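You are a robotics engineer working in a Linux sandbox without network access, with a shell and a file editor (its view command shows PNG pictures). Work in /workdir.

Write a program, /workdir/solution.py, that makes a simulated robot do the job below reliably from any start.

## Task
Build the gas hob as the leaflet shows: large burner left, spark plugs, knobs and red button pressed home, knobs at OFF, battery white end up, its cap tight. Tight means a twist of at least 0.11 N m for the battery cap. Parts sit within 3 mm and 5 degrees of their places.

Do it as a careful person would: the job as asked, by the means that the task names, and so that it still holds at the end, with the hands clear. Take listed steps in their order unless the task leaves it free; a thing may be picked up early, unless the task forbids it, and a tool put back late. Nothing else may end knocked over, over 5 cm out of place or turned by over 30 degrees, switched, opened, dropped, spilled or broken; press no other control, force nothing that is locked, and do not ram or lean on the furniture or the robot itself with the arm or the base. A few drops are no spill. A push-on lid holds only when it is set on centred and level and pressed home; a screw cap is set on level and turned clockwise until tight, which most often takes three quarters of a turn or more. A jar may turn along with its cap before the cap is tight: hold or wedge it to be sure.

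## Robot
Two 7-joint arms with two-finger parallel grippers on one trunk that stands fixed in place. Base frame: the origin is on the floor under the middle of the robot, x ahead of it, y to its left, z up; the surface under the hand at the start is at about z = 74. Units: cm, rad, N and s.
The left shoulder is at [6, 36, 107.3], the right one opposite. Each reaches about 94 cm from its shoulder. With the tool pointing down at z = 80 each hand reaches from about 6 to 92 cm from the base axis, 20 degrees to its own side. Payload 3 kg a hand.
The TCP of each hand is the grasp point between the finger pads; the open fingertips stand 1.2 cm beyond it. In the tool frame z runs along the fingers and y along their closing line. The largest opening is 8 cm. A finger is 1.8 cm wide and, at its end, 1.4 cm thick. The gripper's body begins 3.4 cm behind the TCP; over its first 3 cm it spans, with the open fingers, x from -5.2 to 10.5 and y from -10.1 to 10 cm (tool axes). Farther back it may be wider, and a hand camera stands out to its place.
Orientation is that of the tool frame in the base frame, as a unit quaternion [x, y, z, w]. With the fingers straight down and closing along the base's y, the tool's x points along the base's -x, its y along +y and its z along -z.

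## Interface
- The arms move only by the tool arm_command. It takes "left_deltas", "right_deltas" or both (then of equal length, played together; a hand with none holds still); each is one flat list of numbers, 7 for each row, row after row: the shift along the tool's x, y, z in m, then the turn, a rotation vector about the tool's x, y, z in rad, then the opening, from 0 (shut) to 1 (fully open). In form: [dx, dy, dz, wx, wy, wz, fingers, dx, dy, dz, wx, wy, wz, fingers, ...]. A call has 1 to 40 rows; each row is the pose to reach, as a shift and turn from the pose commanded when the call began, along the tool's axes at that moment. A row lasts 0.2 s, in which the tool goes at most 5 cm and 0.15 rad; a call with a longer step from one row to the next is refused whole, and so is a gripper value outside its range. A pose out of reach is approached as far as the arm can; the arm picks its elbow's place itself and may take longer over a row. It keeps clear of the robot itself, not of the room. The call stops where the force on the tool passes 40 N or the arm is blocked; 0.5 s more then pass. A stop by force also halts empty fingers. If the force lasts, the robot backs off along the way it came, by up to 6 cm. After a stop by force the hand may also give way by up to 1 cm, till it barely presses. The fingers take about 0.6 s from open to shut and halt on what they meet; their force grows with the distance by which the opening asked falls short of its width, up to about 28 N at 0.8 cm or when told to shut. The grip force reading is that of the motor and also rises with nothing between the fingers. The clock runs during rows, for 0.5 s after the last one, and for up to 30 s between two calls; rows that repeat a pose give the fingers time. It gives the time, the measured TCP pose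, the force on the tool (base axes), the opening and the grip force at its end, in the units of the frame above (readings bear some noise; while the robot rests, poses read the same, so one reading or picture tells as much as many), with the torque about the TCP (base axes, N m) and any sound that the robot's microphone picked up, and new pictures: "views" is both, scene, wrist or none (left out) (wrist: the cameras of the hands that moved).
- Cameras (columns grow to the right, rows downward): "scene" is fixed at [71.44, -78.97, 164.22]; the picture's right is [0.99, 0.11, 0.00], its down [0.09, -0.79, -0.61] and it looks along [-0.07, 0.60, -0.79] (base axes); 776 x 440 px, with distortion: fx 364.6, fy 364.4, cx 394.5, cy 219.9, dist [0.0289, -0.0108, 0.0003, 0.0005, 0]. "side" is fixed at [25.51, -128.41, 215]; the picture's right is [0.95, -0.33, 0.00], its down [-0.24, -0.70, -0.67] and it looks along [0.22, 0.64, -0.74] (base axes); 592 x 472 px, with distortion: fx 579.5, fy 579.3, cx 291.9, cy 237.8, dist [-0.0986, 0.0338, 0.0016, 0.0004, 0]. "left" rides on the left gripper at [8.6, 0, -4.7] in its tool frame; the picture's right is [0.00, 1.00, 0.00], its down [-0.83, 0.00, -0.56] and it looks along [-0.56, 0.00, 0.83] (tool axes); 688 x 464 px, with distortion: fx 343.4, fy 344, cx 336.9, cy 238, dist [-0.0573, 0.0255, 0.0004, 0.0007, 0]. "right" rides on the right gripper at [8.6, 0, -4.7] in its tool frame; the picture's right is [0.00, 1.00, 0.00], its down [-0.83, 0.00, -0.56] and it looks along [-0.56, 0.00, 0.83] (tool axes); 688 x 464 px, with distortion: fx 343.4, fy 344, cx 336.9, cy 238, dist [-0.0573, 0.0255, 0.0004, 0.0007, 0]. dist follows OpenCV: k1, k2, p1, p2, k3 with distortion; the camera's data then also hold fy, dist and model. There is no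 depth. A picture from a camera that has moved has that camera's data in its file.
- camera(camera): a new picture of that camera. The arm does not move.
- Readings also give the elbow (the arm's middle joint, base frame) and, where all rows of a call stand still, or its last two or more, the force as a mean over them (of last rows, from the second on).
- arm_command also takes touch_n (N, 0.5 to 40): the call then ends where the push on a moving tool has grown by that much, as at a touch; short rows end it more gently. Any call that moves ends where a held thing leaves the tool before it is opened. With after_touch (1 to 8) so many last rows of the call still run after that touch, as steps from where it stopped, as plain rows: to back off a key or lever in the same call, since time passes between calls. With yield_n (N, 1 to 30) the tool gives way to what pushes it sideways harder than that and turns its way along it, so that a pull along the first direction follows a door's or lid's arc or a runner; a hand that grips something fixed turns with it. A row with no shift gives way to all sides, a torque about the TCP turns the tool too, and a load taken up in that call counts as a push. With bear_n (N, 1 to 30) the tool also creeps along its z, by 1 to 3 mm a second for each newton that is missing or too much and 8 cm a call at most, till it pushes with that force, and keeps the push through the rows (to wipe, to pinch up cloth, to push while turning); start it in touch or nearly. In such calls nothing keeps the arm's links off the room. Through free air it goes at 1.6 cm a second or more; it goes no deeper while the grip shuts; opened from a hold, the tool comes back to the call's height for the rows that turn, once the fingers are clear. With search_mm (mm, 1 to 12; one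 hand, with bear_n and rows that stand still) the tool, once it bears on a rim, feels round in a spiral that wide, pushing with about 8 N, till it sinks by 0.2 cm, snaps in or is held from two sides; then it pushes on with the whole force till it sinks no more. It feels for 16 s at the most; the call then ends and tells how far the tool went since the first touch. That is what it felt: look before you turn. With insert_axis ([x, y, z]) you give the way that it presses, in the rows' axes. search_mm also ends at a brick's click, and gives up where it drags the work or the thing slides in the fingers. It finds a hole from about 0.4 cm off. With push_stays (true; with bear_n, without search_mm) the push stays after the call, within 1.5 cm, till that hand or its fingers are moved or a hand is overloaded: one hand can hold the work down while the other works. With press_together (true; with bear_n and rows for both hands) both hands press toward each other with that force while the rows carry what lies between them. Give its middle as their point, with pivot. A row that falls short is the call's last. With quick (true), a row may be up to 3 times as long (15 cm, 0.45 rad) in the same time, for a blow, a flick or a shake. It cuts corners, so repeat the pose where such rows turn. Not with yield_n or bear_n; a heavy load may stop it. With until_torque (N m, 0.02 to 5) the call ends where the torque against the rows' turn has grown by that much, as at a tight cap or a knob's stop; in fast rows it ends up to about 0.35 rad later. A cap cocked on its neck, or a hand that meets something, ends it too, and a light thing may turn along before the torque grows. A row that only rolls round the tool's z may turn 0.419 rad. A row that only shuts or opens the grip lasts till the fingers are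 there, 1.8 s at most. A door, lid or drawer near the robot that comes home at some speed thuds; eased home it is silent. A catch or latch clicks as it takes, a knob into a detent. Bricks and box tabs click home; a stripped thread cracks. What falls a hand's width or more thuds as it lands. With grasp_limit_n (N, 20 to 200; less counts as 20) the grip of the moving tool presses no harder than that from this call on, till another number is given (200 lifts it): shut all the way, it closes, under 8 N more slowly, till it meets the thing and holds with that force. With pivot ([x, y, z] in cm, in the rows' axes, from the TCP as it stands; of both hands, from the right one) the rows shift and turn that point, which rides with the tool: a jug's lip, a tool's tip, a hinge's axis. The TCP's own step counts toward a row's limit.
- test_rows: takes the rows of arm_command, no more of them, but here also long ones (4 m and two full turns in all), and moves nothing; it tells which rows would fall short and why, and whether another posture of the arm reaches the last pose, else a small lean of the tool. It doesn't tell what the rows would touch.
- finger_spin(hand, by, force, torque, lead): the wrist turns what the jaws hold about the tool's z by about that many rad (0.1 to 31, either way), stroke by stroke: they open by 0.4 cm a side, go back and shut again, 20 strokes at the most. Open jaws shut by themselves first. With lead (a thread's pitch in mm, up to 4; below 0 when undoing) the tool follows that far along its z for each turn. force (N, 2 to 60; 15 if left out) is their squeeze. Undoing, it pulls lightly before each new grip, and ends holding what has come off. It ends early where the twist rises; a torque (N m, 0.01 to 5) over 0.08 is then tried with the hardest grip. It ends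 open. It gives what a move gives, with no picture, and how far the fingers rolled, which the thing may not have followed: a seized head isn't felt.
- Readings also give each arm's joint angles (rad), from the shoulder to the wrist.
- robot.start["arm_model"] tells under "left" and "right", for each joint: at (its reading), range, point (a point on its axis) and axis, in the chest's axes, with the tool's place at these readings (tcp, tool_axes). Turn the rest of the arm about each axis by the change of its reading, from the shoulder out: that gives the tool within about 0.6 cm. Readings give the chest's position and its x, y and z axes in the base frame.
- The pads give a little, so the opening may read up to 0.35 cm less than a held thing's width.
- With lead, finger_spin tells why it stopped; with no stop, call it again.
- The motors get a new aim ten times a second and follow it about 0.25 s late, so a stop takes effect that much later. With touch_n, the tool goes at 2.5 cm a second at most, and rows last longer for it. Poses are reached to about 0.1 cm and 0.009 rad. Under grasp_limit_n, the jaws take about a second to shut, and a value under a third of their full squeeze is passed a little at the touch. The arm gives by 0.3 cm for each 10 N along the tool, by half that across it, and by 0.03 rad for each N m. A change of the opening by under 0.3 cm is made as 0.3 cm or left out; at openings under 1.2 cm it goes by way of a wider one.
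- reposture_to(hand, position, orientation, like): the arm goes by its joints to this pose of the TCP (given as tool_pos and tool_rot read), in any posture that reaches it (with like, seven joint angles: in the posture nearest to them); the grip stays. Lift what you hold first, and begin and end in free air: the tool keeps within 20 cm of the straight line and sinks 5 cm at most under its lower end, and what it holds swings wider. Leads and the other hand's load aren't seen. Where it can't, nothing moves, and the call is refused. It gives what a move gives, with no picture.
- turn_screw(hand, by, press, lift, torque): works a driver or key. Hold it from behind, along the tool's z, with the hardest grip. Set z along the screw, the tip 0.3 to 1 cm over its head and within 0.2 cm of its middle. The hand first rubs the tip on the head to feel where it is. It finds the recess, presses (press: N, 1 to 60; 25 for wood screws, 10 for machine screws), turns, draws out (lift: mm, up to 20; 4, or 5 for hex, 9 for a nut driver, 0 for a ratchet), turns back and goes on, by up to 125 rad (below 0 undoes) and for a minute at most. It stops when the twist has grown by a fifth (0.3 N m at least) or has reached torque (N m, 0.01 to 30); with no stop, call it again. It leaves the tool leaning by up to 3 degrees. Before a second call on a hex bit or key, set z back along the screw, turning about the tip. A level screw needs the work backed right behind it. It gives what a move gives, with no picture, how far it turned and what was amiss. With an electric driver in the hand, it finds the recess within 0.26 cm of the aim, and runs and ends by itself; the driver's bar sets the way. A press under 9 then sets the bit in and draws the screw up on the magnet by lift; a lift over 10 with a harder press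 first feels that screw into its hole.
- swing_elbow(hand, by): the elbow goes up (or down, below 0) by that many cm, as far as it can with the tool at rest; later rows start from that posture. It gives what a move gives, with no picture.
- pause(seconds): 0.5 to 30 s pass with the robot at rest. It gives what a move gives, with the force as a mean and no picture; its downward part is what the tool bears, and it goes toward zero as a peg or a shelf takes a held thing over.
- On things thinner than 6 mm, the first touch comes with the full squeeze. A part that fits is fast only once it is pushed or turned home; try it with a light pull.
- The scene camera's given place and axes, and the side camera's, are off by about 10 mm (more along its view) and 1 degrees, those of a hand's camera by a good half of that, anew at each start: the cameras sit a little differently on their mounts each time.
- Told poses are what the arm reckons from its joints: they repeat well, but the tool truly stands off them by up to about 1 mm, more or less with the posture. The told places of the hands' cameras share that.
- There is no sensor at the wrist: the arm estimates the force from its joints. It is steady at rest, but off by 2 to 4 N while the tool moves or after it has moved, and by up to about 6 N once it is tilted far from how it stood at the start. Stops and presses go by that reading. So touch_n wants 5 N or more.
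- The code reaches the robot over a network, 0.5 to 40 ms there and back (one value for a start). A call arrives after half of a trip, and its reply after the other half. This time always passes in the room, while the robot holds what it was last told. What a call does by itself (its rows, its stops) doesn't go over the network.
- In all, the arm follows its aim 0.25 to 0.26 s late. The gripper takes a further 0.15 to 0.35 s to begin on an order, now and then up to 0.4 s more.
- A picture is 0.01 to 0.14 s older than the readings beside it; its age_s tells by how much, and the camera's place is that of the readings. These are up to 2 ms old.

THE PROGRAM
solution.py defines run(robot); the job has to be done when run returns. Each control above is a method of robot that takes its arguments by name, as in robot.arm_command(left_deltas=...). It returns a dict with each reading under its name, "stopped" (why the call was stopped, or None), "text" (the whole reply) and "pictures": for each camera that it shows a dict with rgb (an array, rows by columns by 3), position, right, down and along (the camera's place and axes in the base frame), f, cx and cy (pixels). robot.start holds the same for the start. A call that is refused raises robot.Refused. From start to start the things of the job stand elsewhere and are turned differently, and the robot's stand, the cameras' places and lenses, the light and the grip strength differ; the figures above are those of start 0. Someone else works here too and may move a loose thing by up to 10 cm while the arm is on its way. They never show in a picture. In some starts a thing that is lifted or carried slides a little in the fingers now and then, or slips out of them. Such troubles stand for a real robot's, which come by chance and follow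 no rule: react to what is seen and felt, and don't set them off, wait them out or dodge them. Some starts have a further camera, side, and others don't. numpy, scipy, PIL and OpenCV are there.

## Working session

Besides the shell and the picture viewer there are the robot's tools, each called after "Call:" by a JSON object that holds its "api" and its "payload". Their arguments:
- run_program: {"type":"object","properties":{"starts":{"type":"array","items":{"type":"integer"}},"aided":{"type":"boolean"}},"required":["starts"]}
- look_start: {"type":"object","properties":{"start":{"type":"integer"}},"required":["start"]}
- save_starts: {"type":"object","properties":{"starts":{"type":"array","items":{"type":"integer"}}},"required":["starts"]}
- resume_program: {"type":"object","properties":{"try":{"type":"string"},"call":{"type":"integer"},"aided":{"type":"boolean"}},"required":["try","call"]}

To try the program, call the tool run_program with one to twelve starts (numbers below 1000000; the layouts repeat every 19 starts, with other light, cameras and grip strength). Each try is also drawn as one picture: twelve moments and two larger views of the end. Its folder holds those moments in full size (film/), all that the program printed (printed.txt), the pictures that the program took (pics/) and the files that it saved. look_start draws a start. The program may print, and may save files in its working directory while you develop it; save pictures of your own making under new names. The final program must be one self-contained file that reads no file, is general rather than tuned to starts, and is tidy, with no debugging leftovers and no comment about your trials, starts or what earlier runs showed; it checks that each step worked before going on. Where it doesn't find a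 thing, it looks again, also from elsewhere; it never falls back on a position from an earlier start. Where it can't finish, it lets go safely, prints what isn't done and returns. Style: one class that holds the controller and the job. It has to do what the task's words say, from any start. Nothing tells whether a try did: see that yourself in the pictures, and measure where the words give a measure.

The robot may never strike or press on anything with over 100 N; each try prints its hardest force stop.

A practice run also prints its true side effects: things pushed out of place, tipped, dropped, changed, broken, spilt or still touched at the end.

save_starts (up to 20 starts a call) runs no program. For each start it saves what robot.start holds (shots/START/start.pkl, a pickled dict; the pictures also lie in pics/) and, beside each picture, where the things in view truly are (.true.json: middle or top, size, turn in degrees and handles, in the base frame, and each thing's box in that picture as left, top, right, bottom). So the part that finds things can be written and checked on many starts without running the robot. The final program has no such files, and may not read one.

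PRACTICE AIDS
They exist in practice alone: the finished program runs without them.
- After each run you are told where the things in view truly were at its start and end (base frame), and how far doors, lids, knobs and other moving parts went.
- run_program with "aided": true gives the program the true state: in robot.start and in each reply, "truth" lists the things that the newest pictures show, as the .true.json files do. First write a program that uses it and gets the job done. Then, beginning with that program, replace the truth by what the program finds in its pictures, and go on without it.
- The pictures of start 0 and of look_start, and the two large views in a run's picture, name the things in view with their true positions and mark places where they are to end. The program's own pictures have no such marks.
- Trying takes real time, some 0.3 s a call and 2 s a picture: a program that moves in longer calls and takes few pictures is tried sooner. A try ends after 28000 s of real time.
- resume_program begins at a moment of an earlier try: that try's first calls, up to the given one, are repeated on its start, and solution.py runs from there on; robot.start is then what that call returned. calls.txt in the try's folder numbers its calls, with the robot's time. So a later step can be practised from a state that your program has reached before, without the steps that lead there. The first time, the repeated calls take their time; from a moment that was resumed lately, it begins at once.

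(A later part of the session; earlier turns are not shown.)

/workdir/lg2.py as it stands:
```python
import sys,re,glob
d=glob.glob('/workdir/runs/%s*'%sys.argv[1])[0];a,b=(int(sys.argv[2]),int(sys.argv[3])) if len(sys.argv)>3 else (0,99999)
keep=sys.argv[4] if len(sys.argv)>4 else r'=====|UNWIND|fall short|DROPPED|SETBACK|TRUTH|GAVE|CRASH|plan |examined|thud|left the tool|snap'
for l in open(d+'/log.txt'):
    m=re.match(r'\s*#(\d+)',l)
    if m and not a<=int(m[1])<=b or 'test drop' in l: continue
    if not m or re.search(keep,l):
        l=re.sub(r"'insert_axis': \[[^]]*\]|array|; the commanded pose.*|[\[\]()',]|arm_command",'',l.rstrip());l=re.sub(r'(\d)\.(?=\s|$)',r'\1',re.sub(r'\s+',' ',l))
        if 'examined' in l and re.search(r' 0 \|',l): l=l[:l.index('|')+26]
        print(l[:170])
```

View /workdir/v/a.png

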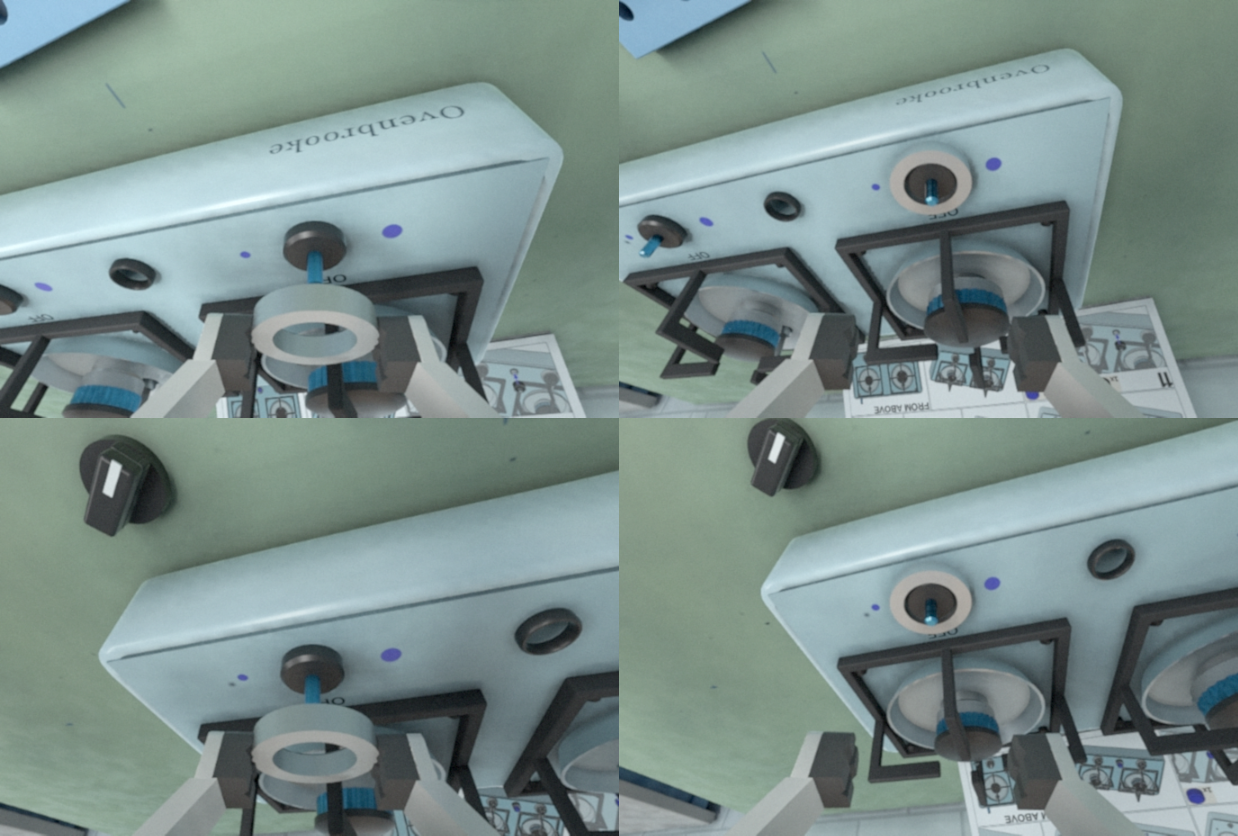

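```bash
cd /workdir; cp -r src src_v3; cat > st.sh <<'E'
for d in runs/$1*; do r=$(basename $d); echo "== $r snaps $(grep -c snap $d/log.txt) $(grep ===== $d/log.txt | tail -1) last: $(grep ' check ' $d/log.txt | tail -1 | cut -c1-50)"; python3 lg2.py $r 0 9999 "${2:-fall short|SETBACK|GAVE|CRASH|thud|passed its|searched}" | cut -c1-130; done
E
```

```text
(no output)
```

Call:
{"api": "run_program", "payload": {"starts": [59,60,63,66,67,68,69,70,71,72,73,75]}}

```text
start 59: the program ran to its end; ended at 762 s after 406 calls; force stops 0; side effects: none; picture: runs/041_start59/film.png
truly, at the start (base frame, cm): gas hob middle [64.1, 4.2, 78.2], turned -84.0 degrees; drip bowl middle [49.7, 30.9, 74.7], turned 3.0 degrees; large burner base middle [61.0, -39.0, 75.2], turned 172.0 degrees; large flame ring middle [74.1, 45.8, 74.5], turned -144.0 degrees; large burner cap middle [49.7, -45.3, 74.6], turned 151.0 degrees; pan support middle [65.5, 32.6, 76.7], turned -93.0 degrees; knob bezel middle [46.6, -11.1, 74.4], turned 98.0 degrees; drip bowl middle [42.9, -26.5, 74.7], turned -127.0 degrees; small burner base middle [80.3, 32.5, 75.2], turned 147.0 degrees; small flame ring middle [79.1, -36.5, 74.5], turned -132.0 degrees; small burner cap middle [61.6, 60.9, 74.6], turned -157.0 degrees; pan support middle [65.8, -24.1, 76.7], turned -92.0 degrees; knob bezel middle [40.6, -8.3, 74.4], turned 179.0 degrees; igniter battery middle [40.1, 16.7, 76.5], turned -61.0 degrees; spark plug middle [46.7, 8.3, 76.1], turned -90.0 degrees; hob knob middle [41.1, 8.2, 75.2], turned 113.0 degrees
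truly, at the end (base frame, cm): gas hob middle [64.1, 4.2, 78.2], turned -84.0 degrees; drip bowl middle [66.7, -4.4, 80.9], turned -84.0 degrees; large burner base middle [64.7, 13.2, 81.6], turned -147.0 degrees; large flame ring middle [64.7, 13.3, 82.9], turned 179.0 degrees; large burner cap middle [64.7, 13.2, 83.5], turned -158.0 degrees; pan support middle [64.7, 13.1, 82.9], turned -83.0 degrees; knob bezel middle [56.4, -5.6, 80.6], turned 119.0 degrees; drip bowl middle [64.8, 13.1, 80.9], turned -83.0 degrees; small burner base middle [66.8, -4.4, 81.6], turned 139.0 degrees; small flame ring middle [66.7, -4.4, 82.9], turned -111.0 degrees; small burner cap middle [66.8, -4.4, 83.5], turned 134.0 degrees; pan support middle [66.7, -4.4, 82.9], turned -83.0 degrees; knob bezel middle [54.4, 12.0, 80.6], turned 170.0 degrees; igniter battery middle [55.3, 3.2, 78.9], turned -115.0 degrees; spark plug middle [68.4, 13.5, 81.9], turned -85.0 degrees; hob knob middle [56.4, -5.5, 82.3], turned -83.0 degrees

start 60: the program ran to its end; ended at 885 s after 470 calls; force stops 1, the hardest at 40 N; side effects: none; picture: runs/041_start60/film.png
truly, at the start (base frame, cm): gas hob middle [72.1, -15.4, 78.2], turned -81.0 degrees; drip bowl middle [53.3, 17.9, 74.7], turned 174.0 degrees; large burner base middle [79.1, -59.2, 75.2], turned -159.0 degrees; large flame ring middle [64.7, 34.4, 74.5], turned 91.0 degrees; large burner cap middle [59.2, -55.7, 74.6], turned -104.0 degrees; pan support middle [74.2, 19.0, 76.7], turned -99.0 degrees; knob bezel middle [51.0, 5.3, 74.4], turned -171.0 degrees; drip bowl middle [54.3, -43.1, 74.7], turned 3.0 degrees; small burner base middle [80.8, 35.6, 75.2], turned 50.0 degrees; small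 flame ring middle [88.0, -57.5, 74.5], turned 92.0 degrees; small burner cap middle [55.3, 32.8, 74.6], turned 50.0 degrees; pan support middle [73.3, -44.7, 76.7], turned -94.0 degrees; knob bezel middle [51.3, -68.5, 74.4], turned -150.0 degrees; igniter battery middle [50.7, -15.6, 76.5], turned -177.0 degrees; spark plug middle [54.2, -3.7, 76.1], turned -96.0 degrees; hob knob middle [46.0, -6.5, 75.2], turned -10.0 degrees
truly, at the end (base frame, cm): gas hob middle [72.1, -15.4, 78.2], turned -81.0 degrees; drip bowl middle [74.9, -23.8, 80.9], turned -81.0 degrees; large burner base middle [72.4, -6.5, 81.6], turned -120.0 degrees; large flame ring middle [72.4, -6.5, 82.9], turned 104.0 degrees; large burner cap middle [72.4, -6.4, 83.5], turned -65.0 degrees; pan support middle [75.1, -23.9, 82.9], turned -81.0 degrees; knob bezel middle [62.1, -8.1, 80.6], turned -163.0 degrees; drip bowl middle [72.4, -6.4, 80.9], turned -82.0 degrees; small burner base middle [75.0, -23.9, 81.6], turned -1.0 degrees; small flame ring middle [75.1, -23.9, 82.9], turned 101.0 degrees; small burner cap middle [75.0, -23.9, 83.5], turned -45.0 degrees; pan support middle [72.3, -6.5, 82.9], turned -82.0 degrees; knob bezel middle [64.7, -25.5, 80.6], turned -171.0 degrees; igniter battery middle [63.3, -16.8, 78.9], turned -173.0 degrees; hob knob middle [62.1, -8.0, 82.3], turned -81.0 degrees; hob knob middle [64.7, -25.4, 82.3], turned -80.0 degrees
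Setback: the large flame ring was missed
Setback: the pan support does not lie in the fingers as it should

start 63: the program ran to its end; ended at 2033 s after 709 calls; force stops 0; side effects: none; picture: runs/041_start63/film.png
truly, at the start (base frame, cm): gas hob middle [71.4, 5.1, 78.2], turned -88.0 degrees; drip bowl middle [56.4, 36.1, 74.7], turned -160.0 degrees; large burner base middle [57.2, -50.4, 75.2], turned 5.0 degrees; large flame ring middle [70.0, 59.9, 74.5], turned -68.0 degrees; large burner cap middle [63.1, -37.0, 74.6], turned -7.0 degrees; pan support middle [72.1, 34.6, 76.7], turned -91.0 degrees; knob bezel middle [50.7, 11.0, 74.4], turned 132.0 degrees; drip bowl middle [57.4, -22.0, 74.7], turned 5.0 degrees; small burner base middle [83.4, 34.0, 75.2], turned -22.0 degrees; small flame ring middle [70.2, -47.7, 74.5], turned 52.0 degrees; small burner cap middle [58.4, 49.1, 74.6], turned -106.0 degrees; pan support middle [79.9, -31.9, 76.7], turned -96.0 degrees; knob bezel middle [77.9, -17.4, 74.4], turned -159.0 degrees; igniter battery middle [56.1, 10.4, 76.5], turned 23.0 degrees; spark plug middle [52.2, 1.4, 76.1], turned -86.0 degrees; hob knob middle [51.5, 21.8, 75.2], turned -131.0 degrees
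truly, at the end (base frame, cm): gas hob middle [71.4, 5.1, 78.2], turned -88.0 degrees; drip bowl middle [72.7, 13.9, 80.9], turned -88.0 degrees; large burner base middle [72.8, 14.0, 81.6], turned -43.0 degrees; large flame ring middle [72.7, 13.9, 82.9], turned -97.0 degrees; large burner cap middle [72.7, 14.0, 83.5], turned -51.0 degrees; pan support middle [72.7, 13.9, 82.9], turned -89.0 degrees; knob bezel middle [62.3, 13.6, 80.6], turned 118.0 degrees; drip bowl middle [73.2, -3.7, 80.9], turned -88.0 degrees; small burner base middle [73.3, -3.7, 81.6], turned -19.0 degrees; small flame ring middle [73.3, -3.7, 82.9], turned 98.0 degrees; small burner cap middle [73.2, -3.6, 83.5], turned -152.0 degrees; pan support middle [73.2, -3.6, 82.9], turned -88.0 degrees; knob bezel middle [62.9, -4.0, 80.6], turned 98.0 degrees; spark plug middle [76.4, 14.0, 81.9], turned -58.0 degrees; hob knob middle [62.3, 13.6, 82.3], turned -88.0 degrees; spark plug middle [76.9, -3.5, 81.9], turned -88.0 degrees
Setback: the large burner base was missed
Setback: the small burner base was not found
Setback: the small burner base was not found
Setback: the small burner base was not found
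Setback: the pan support slipped out of the fingers
Setback: the pan support slipped out of the fingers

start 66: the program ran to its end; ended at 901 s after 452 calls; force stops 0; side effects: none; picture: runs/041_start66/film.png
truly, at the start (base frame, cm): gas hob middle [67.8, 4.8, 78.2], turned -91.0 degrees; drip bowl middle [47.5, 36.9, 74.7], turned -112.0 degrees; large burner base middle [65.9, -49.7, 75.2], turned -82.0 degrees; large flame ring middle [80.1, 55.3, 74.5], turned -37.0 degrees; large burner cap middle [50.1, -42.5, 74.6], turned 41.0 degrees; pan support middle [68.7, 33.9, 76.7], turned -84.0 degrees; knob bezel middle [51.3, 18.2, 74.4], turned 180.0 degrees; drip bowl middle [46.9, -21.7, 74.7], turned -24.0 degrees; small burner base middle [48.6, 48.6, 75.2], turned 9.0 degrees; small flame ring middle [79.9, -44.4, 74.5], turned -105.0 degrees; small burner cap middle [57.3, 50.3, 74.6], turned 0.0 degrees; pan support middle [68.2, -28.9, 76.7], turned -78.0 degrees; knob bezel middle [49.4, -4.2, 74.4], turned 81.0 degrees; igniter battery middle [45.4, 7.1, 76.5], turned 96.0 degrees; spark plug middle [47.2, 11.7, 76.1], turned -74.0 degrees; hob knob middle [43.2, 25.0, 75.2], turned -45.0 degrees
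truly, at the end (base frame, cm): gas hob middle [67.8, 4.8, 78.2], turned -91.0 degrees; drip bowl middle [69.5, 13.6, 80.9], turned -91.0 degrees; large burner base middle [69.5, 13.6, 81.6], turned -8.0 degrees; large flame ring middle [69.6, 13.6, 82.9], turned -68.0 degrees; large burner cap middle [69.5, 13.6, 83.5], turned -20.0 degrees; pan support middle [69.5, 13.6, 82.9], turned -91.0 degrees; knob bezel middle [59.0, -3.8, 80.6], turned 179.0 degrees; drip bowl middle [69.2, -3.9, 80.9], turned -91.0 degrees; small burner base middle [69.4, -4.0, 81.6], turned -36.0 degrees; small flame ring middle [69.3, -4.0, 82.9], turned -76.0 degrees; small burner cap middle [69.4, -4.0, 83.5], turned -43.0 degrees; pan support middle [69.3, -4.0, 82.9], turned -91.0 degrees; knob bezel middle [59.1, 13.7, 80.6], turned 65.0 degrees; igniter battery middle [59.0, 4.9, 78.9], turned 132.0 degrees; spark plug middle [73.2, 13.6, 81.9], turned -60.0 degrees; hob knob middle [59.1, 13.7, 82.3], turned -90.0 degrees
Setback: the small burner cap was missed

start 67: the program ran to its end; ended at 938 s after 462 calls; force stops 0; side effects: none; picture: runs/041_start67/film.png
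truly, at the start (base frame, cm): gas hob middle [70.0, -10.0, 78.2], turned -87.0 degrees; drip bowl middle [53.5, 17.5, 74.7], turned 158.0 degrees; large burner base middle [62.1, -52.1, 75.2], turned -135.0 degrees; large flame ring middle [61.5, 32.1, 74.5], turned -98.0 degrees; large burner cap middle [67.3, -63.5, 74.6], turned 69.0 degrees; pan support middle [77.4, 17.6, 76.7], turned -92.0 degrees; knob bezel middle [51.3, 6.0, 74.4], turned -107.0 degrees; drip bowl middle [59.4, -38.8, 74.7], turned 169.0 degrees; small burner base middle [77.7, 35.0, 75.2], turned -169.0 degrees; small flame ring middle [48.6, -39.4, 74.5], turned 20.0 degrees; small burner cap middle [59.7, 45.6, 74.6], turned -60.0 degrees; pan support middle [80.3, -42.7, 76.7], turned -12.0 degrees; knob bezel middle [48.5, -24.7, 74.4], turned -124.0 degrees; igniter battery middle [46.0, -13.7, 76.5], turned 55.0 degrees; spark plug middle [52.0, -7.6, 76.1], turned -86.0 degrees; hob knob middle [50.6, -0.9, 75.2], turned -126.0 degrees
truly, at the end (base frame, cm): gas hob middle [70.0, -10.0, 78.2], turned -87.0 degrees; drip bowl middle [72.1, -18.8, 80.9], turned -87.0 degrees; large burner base middle [71.2, -1.1, 81.6], turned -85.0 degrees; large flame ring middle [71.2, -1.0, 82.9], turned -125.0 degrees; large burner cap middle [71.2, -1.0, 83.5], turned 20.0 degrees; pan support middle [71.2, -1.2, 82.9], turned -87.0 degrees; knob bezel middle [60.9, -1.7, 80.6], turned -105.0 degrees; drip bowl middle [71.2, -1.1, 80.9], turned -88.0 degrees; small burner base middle [72.1, -18.7, 81.6], turned 108.0 degrees; small flame ring middle [72.2, -18.7, 82.9], turned 38.0 degrees; small burner cap middle [72.2, -18.7, 83.5], turned 92.0 degrees; pan support middle [72.1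, -18.7, 82.9], turned 3.0 degrees; knob bezel middle [61.7, -19.3, 80.6], turned -91.0 degrees; igniter battery middle [61.2, -10.4, 78.9], turned 27.0 degrees; spark plug middle [74.9, -0.9, 81.9], turned -88.0 degrees; hob knob middle [61.7, -19.2, 82.3], turned -88.0 degrees
Setback: the small burner base was missed
Setback: the large burner cap slipped out of the fingers
Setback: the large burner cap slipped out of the fingers

start 68: the program ran to its end; ended at 766 s after 419 calls; force stops 0; side effects: none; picture: runs/041_start68/film.png
truly, at the start (base frame, cm): gas hob middle [71.1, -0.6, 78.2], turned -89.0 degrees; drip bowl middle [59.9, 30.4, 74.7], turned 13.0 degrees; large burner base middle [82.7, -50.0, 75.2], turned 73.0 degrees; large flame ring middle [72.4, 44.4, 74.5], turned -88.0 degrees; large burner cap middle [72.5, -51.0, 74.6], turned 34.0 degrees; pan support middle [77.8, 27.8, 76.7], turned -76.0 degrees; knob bezel middle [53.9, 11.5, 74.4], turned -78.0 degrees; drip bowl middle [62.5, -29.0, 74.7], turned 35.0 degrees; small burner base middle [50.3, 42.1, 75.2], turned -132.0 degrees; small flame ring middle [63.0, -47.7, 74.5], turned -32.0 degrees; small burner cap middle [61.6, 57.5, 74.6], turned 19.0 degrees; pan support middle [84.1, -32.9, 76.7], turned -32.0 degrees; knob bezel middle [54.0, -17.2, 74.4], turned -89.0 degrees; igniter battery middle [55.5, 2.9, 76.5], turned -15.0 degrees; spark plug middle [50.2, 4.9, 76.1], turned -91.0 degrees; hob knob middle [46.5, 9.8, 75.2], turned 175.0 degrees
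truly, at the end (base frame, cm): gas hob middle [71.1, -0.6, 78.2], turned -89.0 degrees; drip bowl middle [72.6, 8.2, 80.9], turned -90.0 degrees; large burner base middle [72.6, 8.2, 81.6], turned 119.0 degrees; large flame ring middle [72.6, 8.2, 82.9], turned -103.0 degrees; large burner cap middle [72.7, 8.3, 83.5], turned 79.0 degrees; pan support middle [72.6, 8.3, 82.9], turned -89.0 degrees; knob bezel middle [62.3, -9.4, 80.6], turned -47.0 degrees; drip bowl middle [72.7, -9.4, 80.9], turned -90.0 degrees; small burner base middle [72.7, -9.4, 81.6], turned 93.0 degrees; small flame ring middle [72.8, -9.3, 82.9], turned -1.0 degrees; small burner cap middle [72.7, -9.3, 83.5], turned -70.0 degrees; pan support middle [72.7, -9.4, 82.9], turned 1.0 degrees; knob bezel middle [62.2, 8.1, 80.6], turned -88.0 degrees; igniter battery middle [62.2, -0.7, 78.9], turned -59.0 degrees; spark plug middle [76.3, 8.3, 81.9], turned -74.0 degrees; hob knob middle [62.2, 8.1, 82.3], turned -89.0 degrees

start 69: the program ran to its end; ended at 816 s after 434 calls; force stops 0; side effects: none; picture: runs/041_start69/film.png
truly, at the start (base frame, cm): gas hob middle [58.6, 1.5, 78.2], turned -92.0 degrees; drip bowl middle [39.3, 27.7, 74.7], turned 5.0 degrees; large burner base middle [72.1, -37.8, 75.2], turned 30.0 degrees; large flame ring middle [33.0, 46.5, 74.5], turned 62.0 degrees; large burner cap middle [36.4, -52.1, 74.6], turned 22.0 degrees; pan support middle [59.1, 36.3, 76.7], turned -71.0 degrees; knob bezel middle [41.1, 12.5, 74.4], turned -100.0 degrees; drip bowl middle [42.6, -25.7, 74.7], turned -13.0 degrees; small burner base middle [72.3, 44.0, 75.2], turned 164.0 degrees; small flame ring middle [46.1, -55.4, 74.5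], turned -69.0 degrees; small burner cap middle [48.9, 54.6, 74.6], turned -19.0 degrees; pan support middle [59.5, -27.9, 76.7], turned -93.0 degrees; knob bezel middle [31.3, -18.8, 74.4], turned 18.0 degrees; igniter battery middle [30.4, -4.1, 76.5], turned -9.0 degrees; spark plug middle [35.9, -3.0, 76.1], turned -84.0 degrees; hob knob middle [34.6, 16.9, 75.2], turned -97.0 degrees
truly, at the end (base frame, cm): gas hob middle [58.6, 1.5, 78.2], turned -92.0 degrees; drip bowl middle [60.5, 10.1, 80.9], turned -92.0 degrees; large burner base middle [60.5, 10.1, 81.6], turned 88.0 degrees; large flame ring middle [60.6, 10.2, 82.9], turned 14.0 degrees; large burner cap middle [60.6, 10.2, 83.5], turned 95.0 degrees; pan support middle [60.5, 10.3, 82.9], turned -92.0 degrees; knob bezel middle [50.2, 10.6, 80.6], turned -103.0 degrees; drip bowl middle [59.9, -7.4, 80.9], turned -93.0 degrees; small burner base middle [59.8, -7.4, 81.6], turned 135.0 degrees; small flame ring middle [59.7, -7.4, 82.9], turned -12.0 degrees; small burner cap middle [59.8, -7.4, 83.5], turned -82.0 degrees; pan support middle [59.9, -7.4, 82.9], turned -92.0 degrees; knob bezel middle [49.5, -7.0, 80.6], turned 31.0 degrees; igniter battery middle [49.8, 1.8, 78.9], turned 49.0 degrees; spark plug middle [64.2, 10.0, 81.9], turned -46.0 degrees; hob knob middle [50.1, 10.6, 82.3], turned -92.0 degrees

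start 70: the program ran to its end; ended at 760 s after 404 calls; force stops 0; side effects: none; picture: runs/041_start70/film.png
truly, at the start (base frame, cm): gas hob middle [71.5, -9.6, 78.2], turned -90.0 degrees; drip bowl middle [50.8, 15.4, 74.7], turned 77.0 degrees; large burner base middle [67.5, -52.4, 75.2], turned 62.0 degrees; large flame ring middle [89.8, 31.9, 74.5], turned -144.0 degrees; large burner cap middle [53.7, -51.6, 74.6], turned -175.0 degrees; pan support middle [67.8, 25.5, 76.7], turned 9.0 degrees; knob bezel middle [85.5, 24.0, 74.4], turned 91.0 degrees; drip bowl middle [56.9, -39.4, 74.7], turned -13.0 degrees; small burner base middle [56.8, 39.9, 75.2], turned 96.0 degrees; small flame ring middle [53.5, -61.9, 74.5], turned 168.0 degrees; small burner cap middle [74.3, 43.8, 74.6], turned -115.0 degrees; pan support middle [77.0, -38.2, 76.7], turned -80.0 degrees; knob bezel middle [51.1, -26.8, 74.4], turned 34.0 degrees; igniter battery middle [56.4, -5.3, 76.5], turned -164.0 degrees; spark plug middle [49.4, -10.7, 76.1], turned -89.0 degrees; hob knob middle [51.6, 3.3, 75.2], turned -89.0 degrees
truly, at the end (base frame, cm): gas hob middle [71.5, -9.6, 78.2], turned -90.0 degrees; drip bowl middle [73.1, -18.4, 80.9], turned -90.0 degrees; large burner base middle [73.2, -0.8, 81.6], turned 107.0 degrees; large flame ring middle [73.1, -0.7, 82.9], turned -174.0 degrees; large burner cap middle [73.2, -0.8, 83.5], turned -130.0 degrees; pan support middle [73.1, -0.8, 82.9], turned 0.0 degrees; knob bezel middle [62.7, -18.3, 80.6], turned 91.0 degrees; drip bowl middle [73.2, -0.8, 80.9], turned -91.0 degrees; small burner base middle [73.1, -18.4, 81.6], turned -101.0 degrees; small flame ring middle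 [73.1, -18.3, 82.9], turned -147.0 degrees; small burner cap middle [73.1, -18.4, 83.5], turned 124.0 degrees; pan support middle [73.0, -18.4, 82.9], turned -90.0 degrees; knob bezel middle [62.7, -0.7, 80.6], turned 49.0 degrees; igniter battery middle [62.6, -9.5, 78.9], turned -165.0 degrees; spark plug middle [76.8, -0.8, 81.9], turned -77.0 degrees; hob knob middle [62.7, -0.7, 82.3], turned -91.0 degrees

start 71: the program ran to its end; ended at 738 s after 409 calls; force stops 1, the hardest at 40 N; side effects: none; picture: runs/041_start71/film.png
truly, at the start (base frame, cm): gas hob middle [61.4, -9.2, 78.2], turned -89.0 degrees; drip bowl middle [53.4, 24.1, 74.7], turned -95.0 degrees; large burner base middle [86.0, -50.1, 75.2], turned 179.0 degrees; large flame ring middle [59.8, 45.2, 74.5], turned 39.0 degrees; large burner cap middle [49.6, -55.2, 74.6], turned -7.0 degrees; pan support middle [70.5, 20.8, 76.7], turned -89.0 degrees; knob bezel middle [38.3, 14.1, 74.4], turned -60.0 degrees; drip bowl middle [46.7, -37.0, 74.7], turned -12.0 degrees; small burner base middle [87.3, 24.1, 75.2], turned -45.0 degrees; small flame ring middle [64.4, -56.7, 74.5], turned 128.0 degrees; small burner cap middle [50.6, 35.7, 74.6], turned 52.0 degrees; pan support middle [66.5, -39.1, 76.7], turned -125.0 degrees; knob bezel middle [45.9, -20.2, 74.4], turned -93.0 degrees; igniter battery middle [39.9, -14.4, 76.5], turned 97.0 degrees; spark plug middle [45.0, -6.3, 76.1], turned -88.0 degrees; hob knob middle [42.4, 5.0, 75.2], turned -142.0 degrees
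truly, at the end (base frame, cm): gas hob middle [61.4, -9.2, 78.2], turned -89.0 degrees; drip bowl middle [62.9, -0.4, 80.9], turned -89.0 degrees; large burner base middle [62.9, -0.4, 81.6], turned -135.0 degrees; large flame ring middle [63.0, -0.3, 82.9], turned -6.0 degrees; large burner cap middle [63.0, -0.3, 83.5], turned 53.0 degrees; pan support middle [62.9, -0.4, 82.9], turned -90.0 degrees; knob bezel middle [52.6, -0.4, 80.6], turned -60.0 degrees; drip bowl middle [63.1, -18.0, 80.9], turned -90.0 degrees; small burner base middle [63.1, -18.0, 81.6], turned -75.0 degrees; small flame ring middle [63.1, -18.0, 82.9], turned 159.0 degrees; small burner cap middle [63.0, -18.0, 83.5], turned 112.0 degrees; pan support middle [63.1, -18.0, 82.9], turned -89.0 degrees; knob bezel middle [52.7, -18.1, 80.6], turned -93.0 degrees; igniter battery middle [52.6, -9.3, 78.9], turned 158.0 degrees; spark plug middle [66.6, -0.3, 81.9], turned -90.0 degrees; hob knob middle [52.7, -18.1, 82.3], turned -89.0 degrees

start 72: the program ran to its end; ended at 908 s after 457 calls; force stops 0; side effects: none; picture: runs/041_start72/film.png
truly, at the start (base frame, cm): gas hob middle [64.6, 0.1, 78.2], turned -90.0 degrees; drip bowl middle [45.6, 27.9, 74.7], turned 36.0 degrees; large burner base middle [58.0, -50.1, 75.2], turned -85.0 degrees; large flame ring middle [57.2, 57.9, 74.5], turned 103.0 degrees; large burner cap middle [46.6, -44.5, 74.6], turned -113.0 degrees; pan support middle [69.0, 30.7, 76.7], turned -178.0 degrees; knob bezel middle [37.7, 41.6, 74.4], turned 117.0 degrees; drip bowl middle [46.1, -31.4, 74.7], turned -35.0 degrees; small burner base middle [68.3, 45.1, 75.2], turned -58.0 degrees; small flame ring middle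 [48.4, -54.4, 74.5], turned -142.0 degrees; small burner cap middle [46.7, 48.0, 74.6], turned -107.0 degrees; pan support middle [68.1, -34.9, 76.7], turned 19.0 degrees; knob bezel middle [36.8, -12.1, 74.4], turned 157.0 degrees; igniter battery middle [43.4, -10.6, 76.5], turned -43.0 degrees; hob knob middle [37.1, 12.0, 75.2], turned -7.0 degrees; hob knob middle [49.3, -13.7, 75.2], turned -3.0 degrees
truly, at the end (base frame, cm): gas hob middle [64.6, 0.2, 78.2], turned -90.0 degrees; drip bowl middle [66.2, 8.9, 80.9], turned -90.0 degrees; large burner base middle [66.3, 9.0, 81.6], turned -26.0 degrees; large flame ring middle [66.3, 8.9, 82.9], turned 43.0 degrees; large burner cap middle [66.3, 9.0, 83.5], turned -106.0 degrees; pan support middle [66.2, 9.0, 82.9], turned 180.0 degrees; knob bezel middle [55.8, -8.7, 80.6], turned -66.0 degrees; drip bowl middle [66.2, -8.7, 80.9], turned -90.0 degrees; small burner base middle [66.3, -8.7, 81.6], turned -133.0 degrees; small flame ring middle [66.3, -8.7, 82.9], turned -82.0 degrees; small burner cap middle [66.3, -8.7, 83.5], turned -152.0 degrees; pan support middle [66.2, -8.7, 82.9], turned 0.0 degrees; knob bezel middle [55.8, 9.0, 80.6], turned 143.0 degrees; igniter battery middle [55.8, 0.2, 78.9], turned -73.0 degrees; spark plug middle [69.9, -8.7, 81.9], turned -105.0 degrees; hob knob middle [55.8, 9.0, 82.3], turned -91.0 degrees
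Setback: the large burner cap was missed
Setback: the knob has turned

start 73: the program ran to its end; ended at 802 s after 424 calls; force stops 1, the hardest at 40 N; side effects: none; picture: runs/041_start73/film.png
truly, at the start (base frame, cm): gas hob middle [62.4, 0.3, 78.2], turned -94.0 degrees; drip bowl middle [48.6, 29.9, 74.7], turned -89.0 degrees; large burner base middle [62.9, -48.4, 75.2], turned -143.0 degrees; large flame ring middle [42.0, 49.9, 74.5], turned -94.0 degrees; large burner cap middle [49.0, -47.4, 74.6], turned -64.0 degrees; pan support middle [60.2, 51.5, 76.7], turned -4.0 degrees; knob bezel middle [60.0, 32.6, 74.4], turned 56.0 degrees; drip bowl middle [36.7, -29.1, 74.7], turned -123.0 degrees; small burner base middle [82.0, 39.9, 75.2], turned 124.0 degrees; small flame ring middle [53.3, -36.4, 74.5], turned -147.0 degrees; small burner cap middle [45.2, 42.7, 74.6], turned -86.0 degrees; pan support middle [71.5, -31.8, 76.7], turned -156.0 degrees; knob bezel middle [49.0, -25.1, 74.4], turned -146.0 degrees; igniter battery middle [45.9, 9.4, 76.5], turned 147.0 degrees; spark plug middle [40.5, 3.6, 76.1], turned -90.0 degrees; hob knob middle [44.9, 19.0, 75.2], turned -134.0 degrees
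truly, at the end (base frame, cm): gas hob middle [62.4, 0.3, 78.2], turned -94.0 degrees; drip bowl middle [64.7, 8.9, 80.9], turned -94.0 degrees; large burner base middle [64.7, 8.9, 81.6], turned -102.0 degrees; large flame ring middle [64.7, 8.9, 82.9], turned -97.0 degrees; large burner cap middle [64.7, 8.9, 83.5], turned -8.0 degrees; pan support middle [64.6, 8.9, 82.9], turned -4.0 degrees; knob bezel middle [54.3, 9.6, 80.6], turned -7.0 degrees; drip bowl middle [63.4, -8.6, 80.9], turned -94.0 degrees; small burner base middle [63.4, -8.6, 81.6], turned 90.0 degrees; small flame ring middle [63.4, -8.6, 82.9], turned -122.0 degrees; small burner cap middle [63.5, -8.6, 83.5], turned -135.0 degrees; pan support middle [63.4, -8.6, 82.9], turned 176.0 degrees; knob bezel middle [53.1, -7.9, 80.6], turned -90.0 degrees; igniter battery middle [53.6, 0.9, 78.9], turned 172.0 degrees; spark plug middle [68.3, 8.7, 81.9], turned -64.0 degrees; hob knob middle [54.3, 9.7, 82.3], turned -94.0 degrees

start 75: the program ran to its end; ended at 911 s after 473 calls; force stops 0; side effects: none; picture: runs/041_start75/film.png
truly, at the start (base frame, cm): gas hob middle [61.2, -10.9, 78.2], turned -94.0 degrees; drip bowl middle [48.9, 21.9, 74.7], turned -99.0 degrees; large burner base middle [76.5, -55.0, 75.2], turned 67.0 degrees; large flame ring middle [59.0, 39.6, 74.5], turned 109.0 degrees; large burner cap middle [55.4, -51.3, 74.6], turned 108.0 degrees; pan support middle [75.3, 21.0, 76.7], turned -86.0 degrees; knob bezel middle [37.5, 18.6, 74.4], turned -80.0 degrees; drip bowl middle [43.8, -36.9, 74.7], turned -2.0 degrees; small burner base middle [61.9, 15.9, 75.2], turned -151.0 degrees; small flame ring middle [43.2, -62.6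, 74.5], turned -87.0 degrees; small burner cap middle [48.8, 35.1, 74.6], turned 56.0 degrees; pan support middle [68.5, -40.4, 76.7], turned -91.0 degrees; knob bezel middle [40.5, -4.7, 74.4], turned 2.0 degrees; igniter battery middle [40.9, -16.0, 76.9], turned -100.0 degrees; spark plug middle [41.5, -12.5, 76.1], turned -100.0 degrees; hob knob middle [39.5, 6.2, 75.2], turned -27.0 degrees
truly, at the end (base frame, cm): gas hob middle [61.2, -10.9, 78.2], turned -94.0 degrees; drip bowl middle [63.5, -2.3, 80.9], turned -94.0 degrees; large burner base middle [63.4, -2.2, 81.6], turned 116.0 degrees; large flame ring middle [63.5, -2.1, 82.9], turned 74.0 degrees; large burner cap middle [63.5, -2.1, 83.5], turned 150.0 degrees; pan support middle [63.4, -2.2, 82.9], turned -94.0 degrees; knob bezel middle [53.1, -1.5, 80.6], turned -130.0 degrees; drip bowl middle [62.1, -19.8, 80.9], turned -94.0 degrees; small burner base middle [62.2, -19.8, 81.6], turned -110.0 degrees; small flame ring middle [62.1, -19.8, 82.9], turned -46.0 degrees; small burner cap middle [62.2, -19.8, 83.5], turned -98.0 degrees; pan support middle [62.1, -19.8, 82.9], turned -94.0 degrees; knob bezel middle [51.8, -19.1, 80.6], turned -3.0 degrees; igniter battery middle [52.3, -10.3, 78.9], turned -49.0 degrees; spark plug middle [65.8, -20.1, 81.9], turned -124.0 degrees; hob knob middle [53.0, -1.5, 82.3], turned -94.0 degrees
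Setback: the large flame ring slipped out of the fingers
Setback: the red button was missed
```

```bash
cd /workdir; bash st.sh 041 'fall short|GAVE|CRASH|thud|passed its|searched'
```

```text
== 041_start59 snaps 5 #387 ===== 18 red button wall 1462 last: #404 check 0.87 [-0.04 -0.05  0.04] [ 0.2 -0.  -0.
#188 searched 0.08 0.24 0.05 -1.2 -2.4 0.3
== 041_start60 snaps 5 #449 ===== 18 red button wall 1587 last: #468 check 0.84 [-0.09 -0.    0.03] [ 0.   0.1 -0.
 #320 {} stopped in row 1 right hand: the force on the tool passed its limit at 40 N the readings are from after the stop
== 041_start63 snaps 5 #687 ===== 18 red button wall 3855 last: #707 check 0.86 [-0.06 -0.05  0.03] [ 0.2 -0.1 -0.
== 041_start66 snaps 5 #430 ===== 18 red button wall 1740 last: #450 check 0.9 [-0.04 -0.03  0.05] [-0.   0.1 -0. 
== 041_start67 snaps 5 #439 ===== 18 red button wall 1751 last: #460 check 0.88 [-0.03 -0.06  0.  ] [ 0.1 -0.  -0.
 #135 test_rows {} left hand would fall short: row 14 row 14: the arm is stretched; short by 0.9 cm and 0.035 rad; no clear postur
#240 searched 0.08 0.26 0.02 -1.3 -1.9 1.2
== 041_start68 snaps 5 #395 ===== 18 red button wall 1355 last: #416 check 0.87 [-0.05 -0.05  0.01] [ 0.   0.1 -0.
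== 041_start69 snaps 5 #416 ===== 18 red button wall 1503 last: #432 check 0.87 [-0.05 -0.05  0.05] [ 0.1 -0.  -0.
#208 searched -0.3 0.01 0.08 1.3 0.6 0.0
== 041_start70 snaps 5 #386 ===== 18 red button wall 1411 last: #402 check 0.89 [-0.04 -0.05  0.03] [ 0.3  0.  -0.
== 041_start71 snaps 5 #392 ===== 18 red button wall 1491 last: #407 check 0.85 [-0.08  0.01  0.01] [ 0.1  0.3 -0.
 #253 {} stopped in row 1 right hand: the force on the tool passed its limit at 40 N the readings are from after the stop
== 041_start72 snaps 5 #438 ===== 18 red button wall 1727 last: #455 check 0.89 [-0.05 -0.04  0.06] [-0.  0. -0.]
 #141 test_rows {} left hand would fall short: row 4 5 6 7 8 9 row 4: the arm is stretched; short by 5.0 cm and 0.0 rad; another p
== 041_start73 snaps 5 #405 ===== 18 red button wall 1527 last: #422 check 0.83 [-0.09  0.02  0.  ] [-0.1  0.3 -0.
 #246 {} stopped in row 1 left hand: the force on the tool passed its limit at 40 N the readings are from after the stop
== 041_start75 snaps 5 #433 ===== 18 red button wall 1760 last: #471 check 0.85 [-0.03 -0.04  0.04] [ 0.2 -0.  -0.
#210 searched 0.19 0.12 0.07 -1.6 -2.3 1.9
```

```bash
cd /workdir && python3 lg2.py 041_start63 100 400 '=====|SETBACK|plan |examined|sighted|missing' | cut -c1-150 | head -70; grep missing runs/041*/log.txt | cut -c1-120
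```

```text
#108 ===== 4 large burner base wall 429
#108 plan large burner base right 4.41 57 -50 76 -105 20 0 72 14 83 32 20 0
#116 SETBACK the large burner base was missed
#126 sighted large burner base 1.02 48.1 -46.4 74 
#130 examined large burner base 48 -46.3 74.8 2.64 226.45 |0.87 226 48.1 -46.4 75.2 1 208 10 437 |0.36 -335 48.3 -46.6 76.1 145 -18 523 362
#130 plan large burner base right 4.54 48 -47 76 84 20 0 72 14 83 32 20 0
#149 ===== 5 small burner base wall 590
#154 sighted small burner base 0.66 83.3 34 74 
#158 examined small burner base 59.6 4.6 74.8 20.83 -110.25 |0.39 -110 41.3 -17.7 76 73 -20 51 114 |0.42 -114 76 1 83.6 125 -9 154 138
#162 examined small burner base 83.9 34.9 74.8 2.71 -154.84 |0.21 -155 83.4 34 75.2 1 188 6 410 |0.00 -321 86 32.6 75.9 65 -28 57 194
#168 examined small burner base 97.2 30.6 74.8 2.05 -inf
#174 sighted small burner base 0.68 83.3 34 74 
#186 examined small burner base 77.3 -6.8 81.9 8 -48.56 |0.55 -49 89.2 -3.2 77.8 126 12 105 130 |0.46 -99 88.4 -5.2 77.7 49 2 101 168
#192 examined small burner base 76.9 5.2 81 8 -76.45 |0.48 -76 87.8 4 77.6 122 0 79 138 |0.46 -80 88.1 6.5 77.7 131 -3 42 138
#196 examined small burner base 76.6 17.2 82.4 8 -52.39 |0.56 -52 88 13.4 77.8 57 10 100 149 |0.53 -54 87.5 24.8 78.6 49 11 76 143
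#206 examined small burner base 83 32.9 74.8 2 -148.49 |0.19 -148 83.3 34 75.2 0 129 5 305 |0.02 -218 84.1 33.4 76.3 109 -5 122 138
#206 sighted small burner base 0.61 83.3 34 74 
#214 SETBACK the small burner base was not found
#221 sighted small burner base 0.67 83.3 34 74 
#225 examined small burner base 59.6 4.6 74.8 20.89 -78.41 |0.44 -78 41.4 -17.1 76.2 106 -7 21 116 |0.44 -92 41.5 -11 76.4 107 -9 28 121
#229 examined small burner base 84.1 35 74.8 2.47 -1.52 |0.42 -2 83.3 34 75.2 1 154 7 354 |0.47 -140 83.6 33.7 76 127 19 288 256
#237 sighted small burner base 0.64 83.3 34 74 
#241 examined small burner base 83.8 33.5 74.8 2.15 -130.53 |0.23 -131 83.3 34 75.2 0 147 6 337 |0.16 -286 83.4 34 75.7 180 56 247 277
#254 examined small burner base 77.3 -6.8 81.9 8 -143.09 |0.38 -143 89.5 -8 77.3 131 -8 170 163 |0.28 -159 87.9 -5.2 78 59 0 96 166
#261 examined small burner base 76.9 5.2 81 8 -73.91 |0.47 -74 88.8 7.1 76.9 130 0 40 135 |0.47 -138 77.2 -2.3 84 113 -15 278 183
#265 examined small burner base 76.6 17.2 82.4 8 -43.41 |0.56 -43 88.1 24.8 77.9 124 10 58 142 |0.50 -63 88.4 18.4 77.9 50 9 89 139
#271 sighted small burner base 0.64 83.3 34 74 
#279 SETBACK the small burner base was not found
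#286 sighted small burner base 0.74 83.3 34 74 
#290 examined small burner base 59.5 4.7 74.8 20.83 -106.53 |0.35 -107 41.3 -2.2 76 106 -5 3 133 |0.34 -142 77.1 1.6 82.2 68 -17 112 144
#294 examined small burner base 83.7 34.5 74.8 3.01 -135.34 |0.23 -135 83.3 34 75.2 1 191 5 410 |0.00 -239 85.6 31.9 76.6 50 -31 0 123
#296 sighted battery 0.91 56 10.3 74 
#300 examined small burner base 96.9 30.6 74.8 2 -inf
#310 examined small burner base 84.9 32.2 74.8 2 -152.5 |0.21 -152 83.3 34 75.2 0 149 3 353 |0.08 -259 84 33.6 76.1 126 -5 266 173
#310 sighted small burner base 0.74 83.3 34 74 
#322 examined small burner base 77.3 -6.8 81.9 8 -129.57 |0.35 -130 87.7 -5.1 77.8 131 5 88 169 |0.12 -238 88.1 -6.2 76.4 45 -14 54 180
#328 examined small burner base 76.9 5.2 81 8 -202.64 |0.06 -203 87.5 7.1 76.3 50 2 99 145 |0.32 -270 72.8 1.3 82.7 87 -46 75 274
#332 examined small burner base 76.6 17.2 82.4 8 -33.54 |0.59 -34 87.8 24.5 77.8 132 9 43 139 |0.54 -57 87.4 23.9 78.9 123 4 52 151
#338 sighted small burner base 0.64 83.3 34 74 
#346 SETBACK the small burner base was not found
#353 sighted small burner base 0.63 83.3 34 74 
#357 examined small burner base 59.6 4.5 74.8 20.83 -118.05 |0.51 -118 75.4 17 83.9 130 -10 290 168 |0.35 -119 41.5 -2.1 76.5 106 -6 6 133
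#361 examined small burner base 84.1 35.1 74.8 2.36 19.65 |0.44 20 83.3 34 75.2 1 157 0 352 |0.45 -142 83.8 33.6 75.9 149 33 306 269
#363 sighted battery 0.92 56 10.4 74 
#367 examined battery 56.7 10.4 74.8 2.11 92.49 |0.84 92 56.1 10.4 76.5 1 93 29 202 |0.10 -155 62.5 4.8 78.9 0 -29 0 101
#367 plan small burner base left 2.56 83 34 76 -31 0 0 73 -4 82 -28 0 0
#380 ===== 6 large flame ring wall 2748
#380 plan large flame ring left 0.37 70 60 75 15 0 0 73 14 84 -13 0 0
#394 ===== 7 small flame ring wall 2802
#394 plan small flame ring right 0.55 70 -48 75 -15 0 0 73 -4 84 32 0 0
runs/041_start59/log.txt:#40 missing []
runs/041_start60/log.txt:#40 missing []
runs/041_start63/log.txt:#40 missing ['small burner base']
runs/041_start66/log.txt:#40 missing ['battery']
runs/041_start67/log.txt:#41 missing []
runs/041_start68/log.txt:#40 missing []
runs/041_start69/log.txt:#40 missing []
runs/041_start70/log.txt:#40 missing []
runs/041_start71/log.txt:#40 missing []
runs/041_start72/log.txt:#40 missing []
runs/041_start73/log.txt:#40 missing []
runs/041_start75/log.txt:#40 missing []
```

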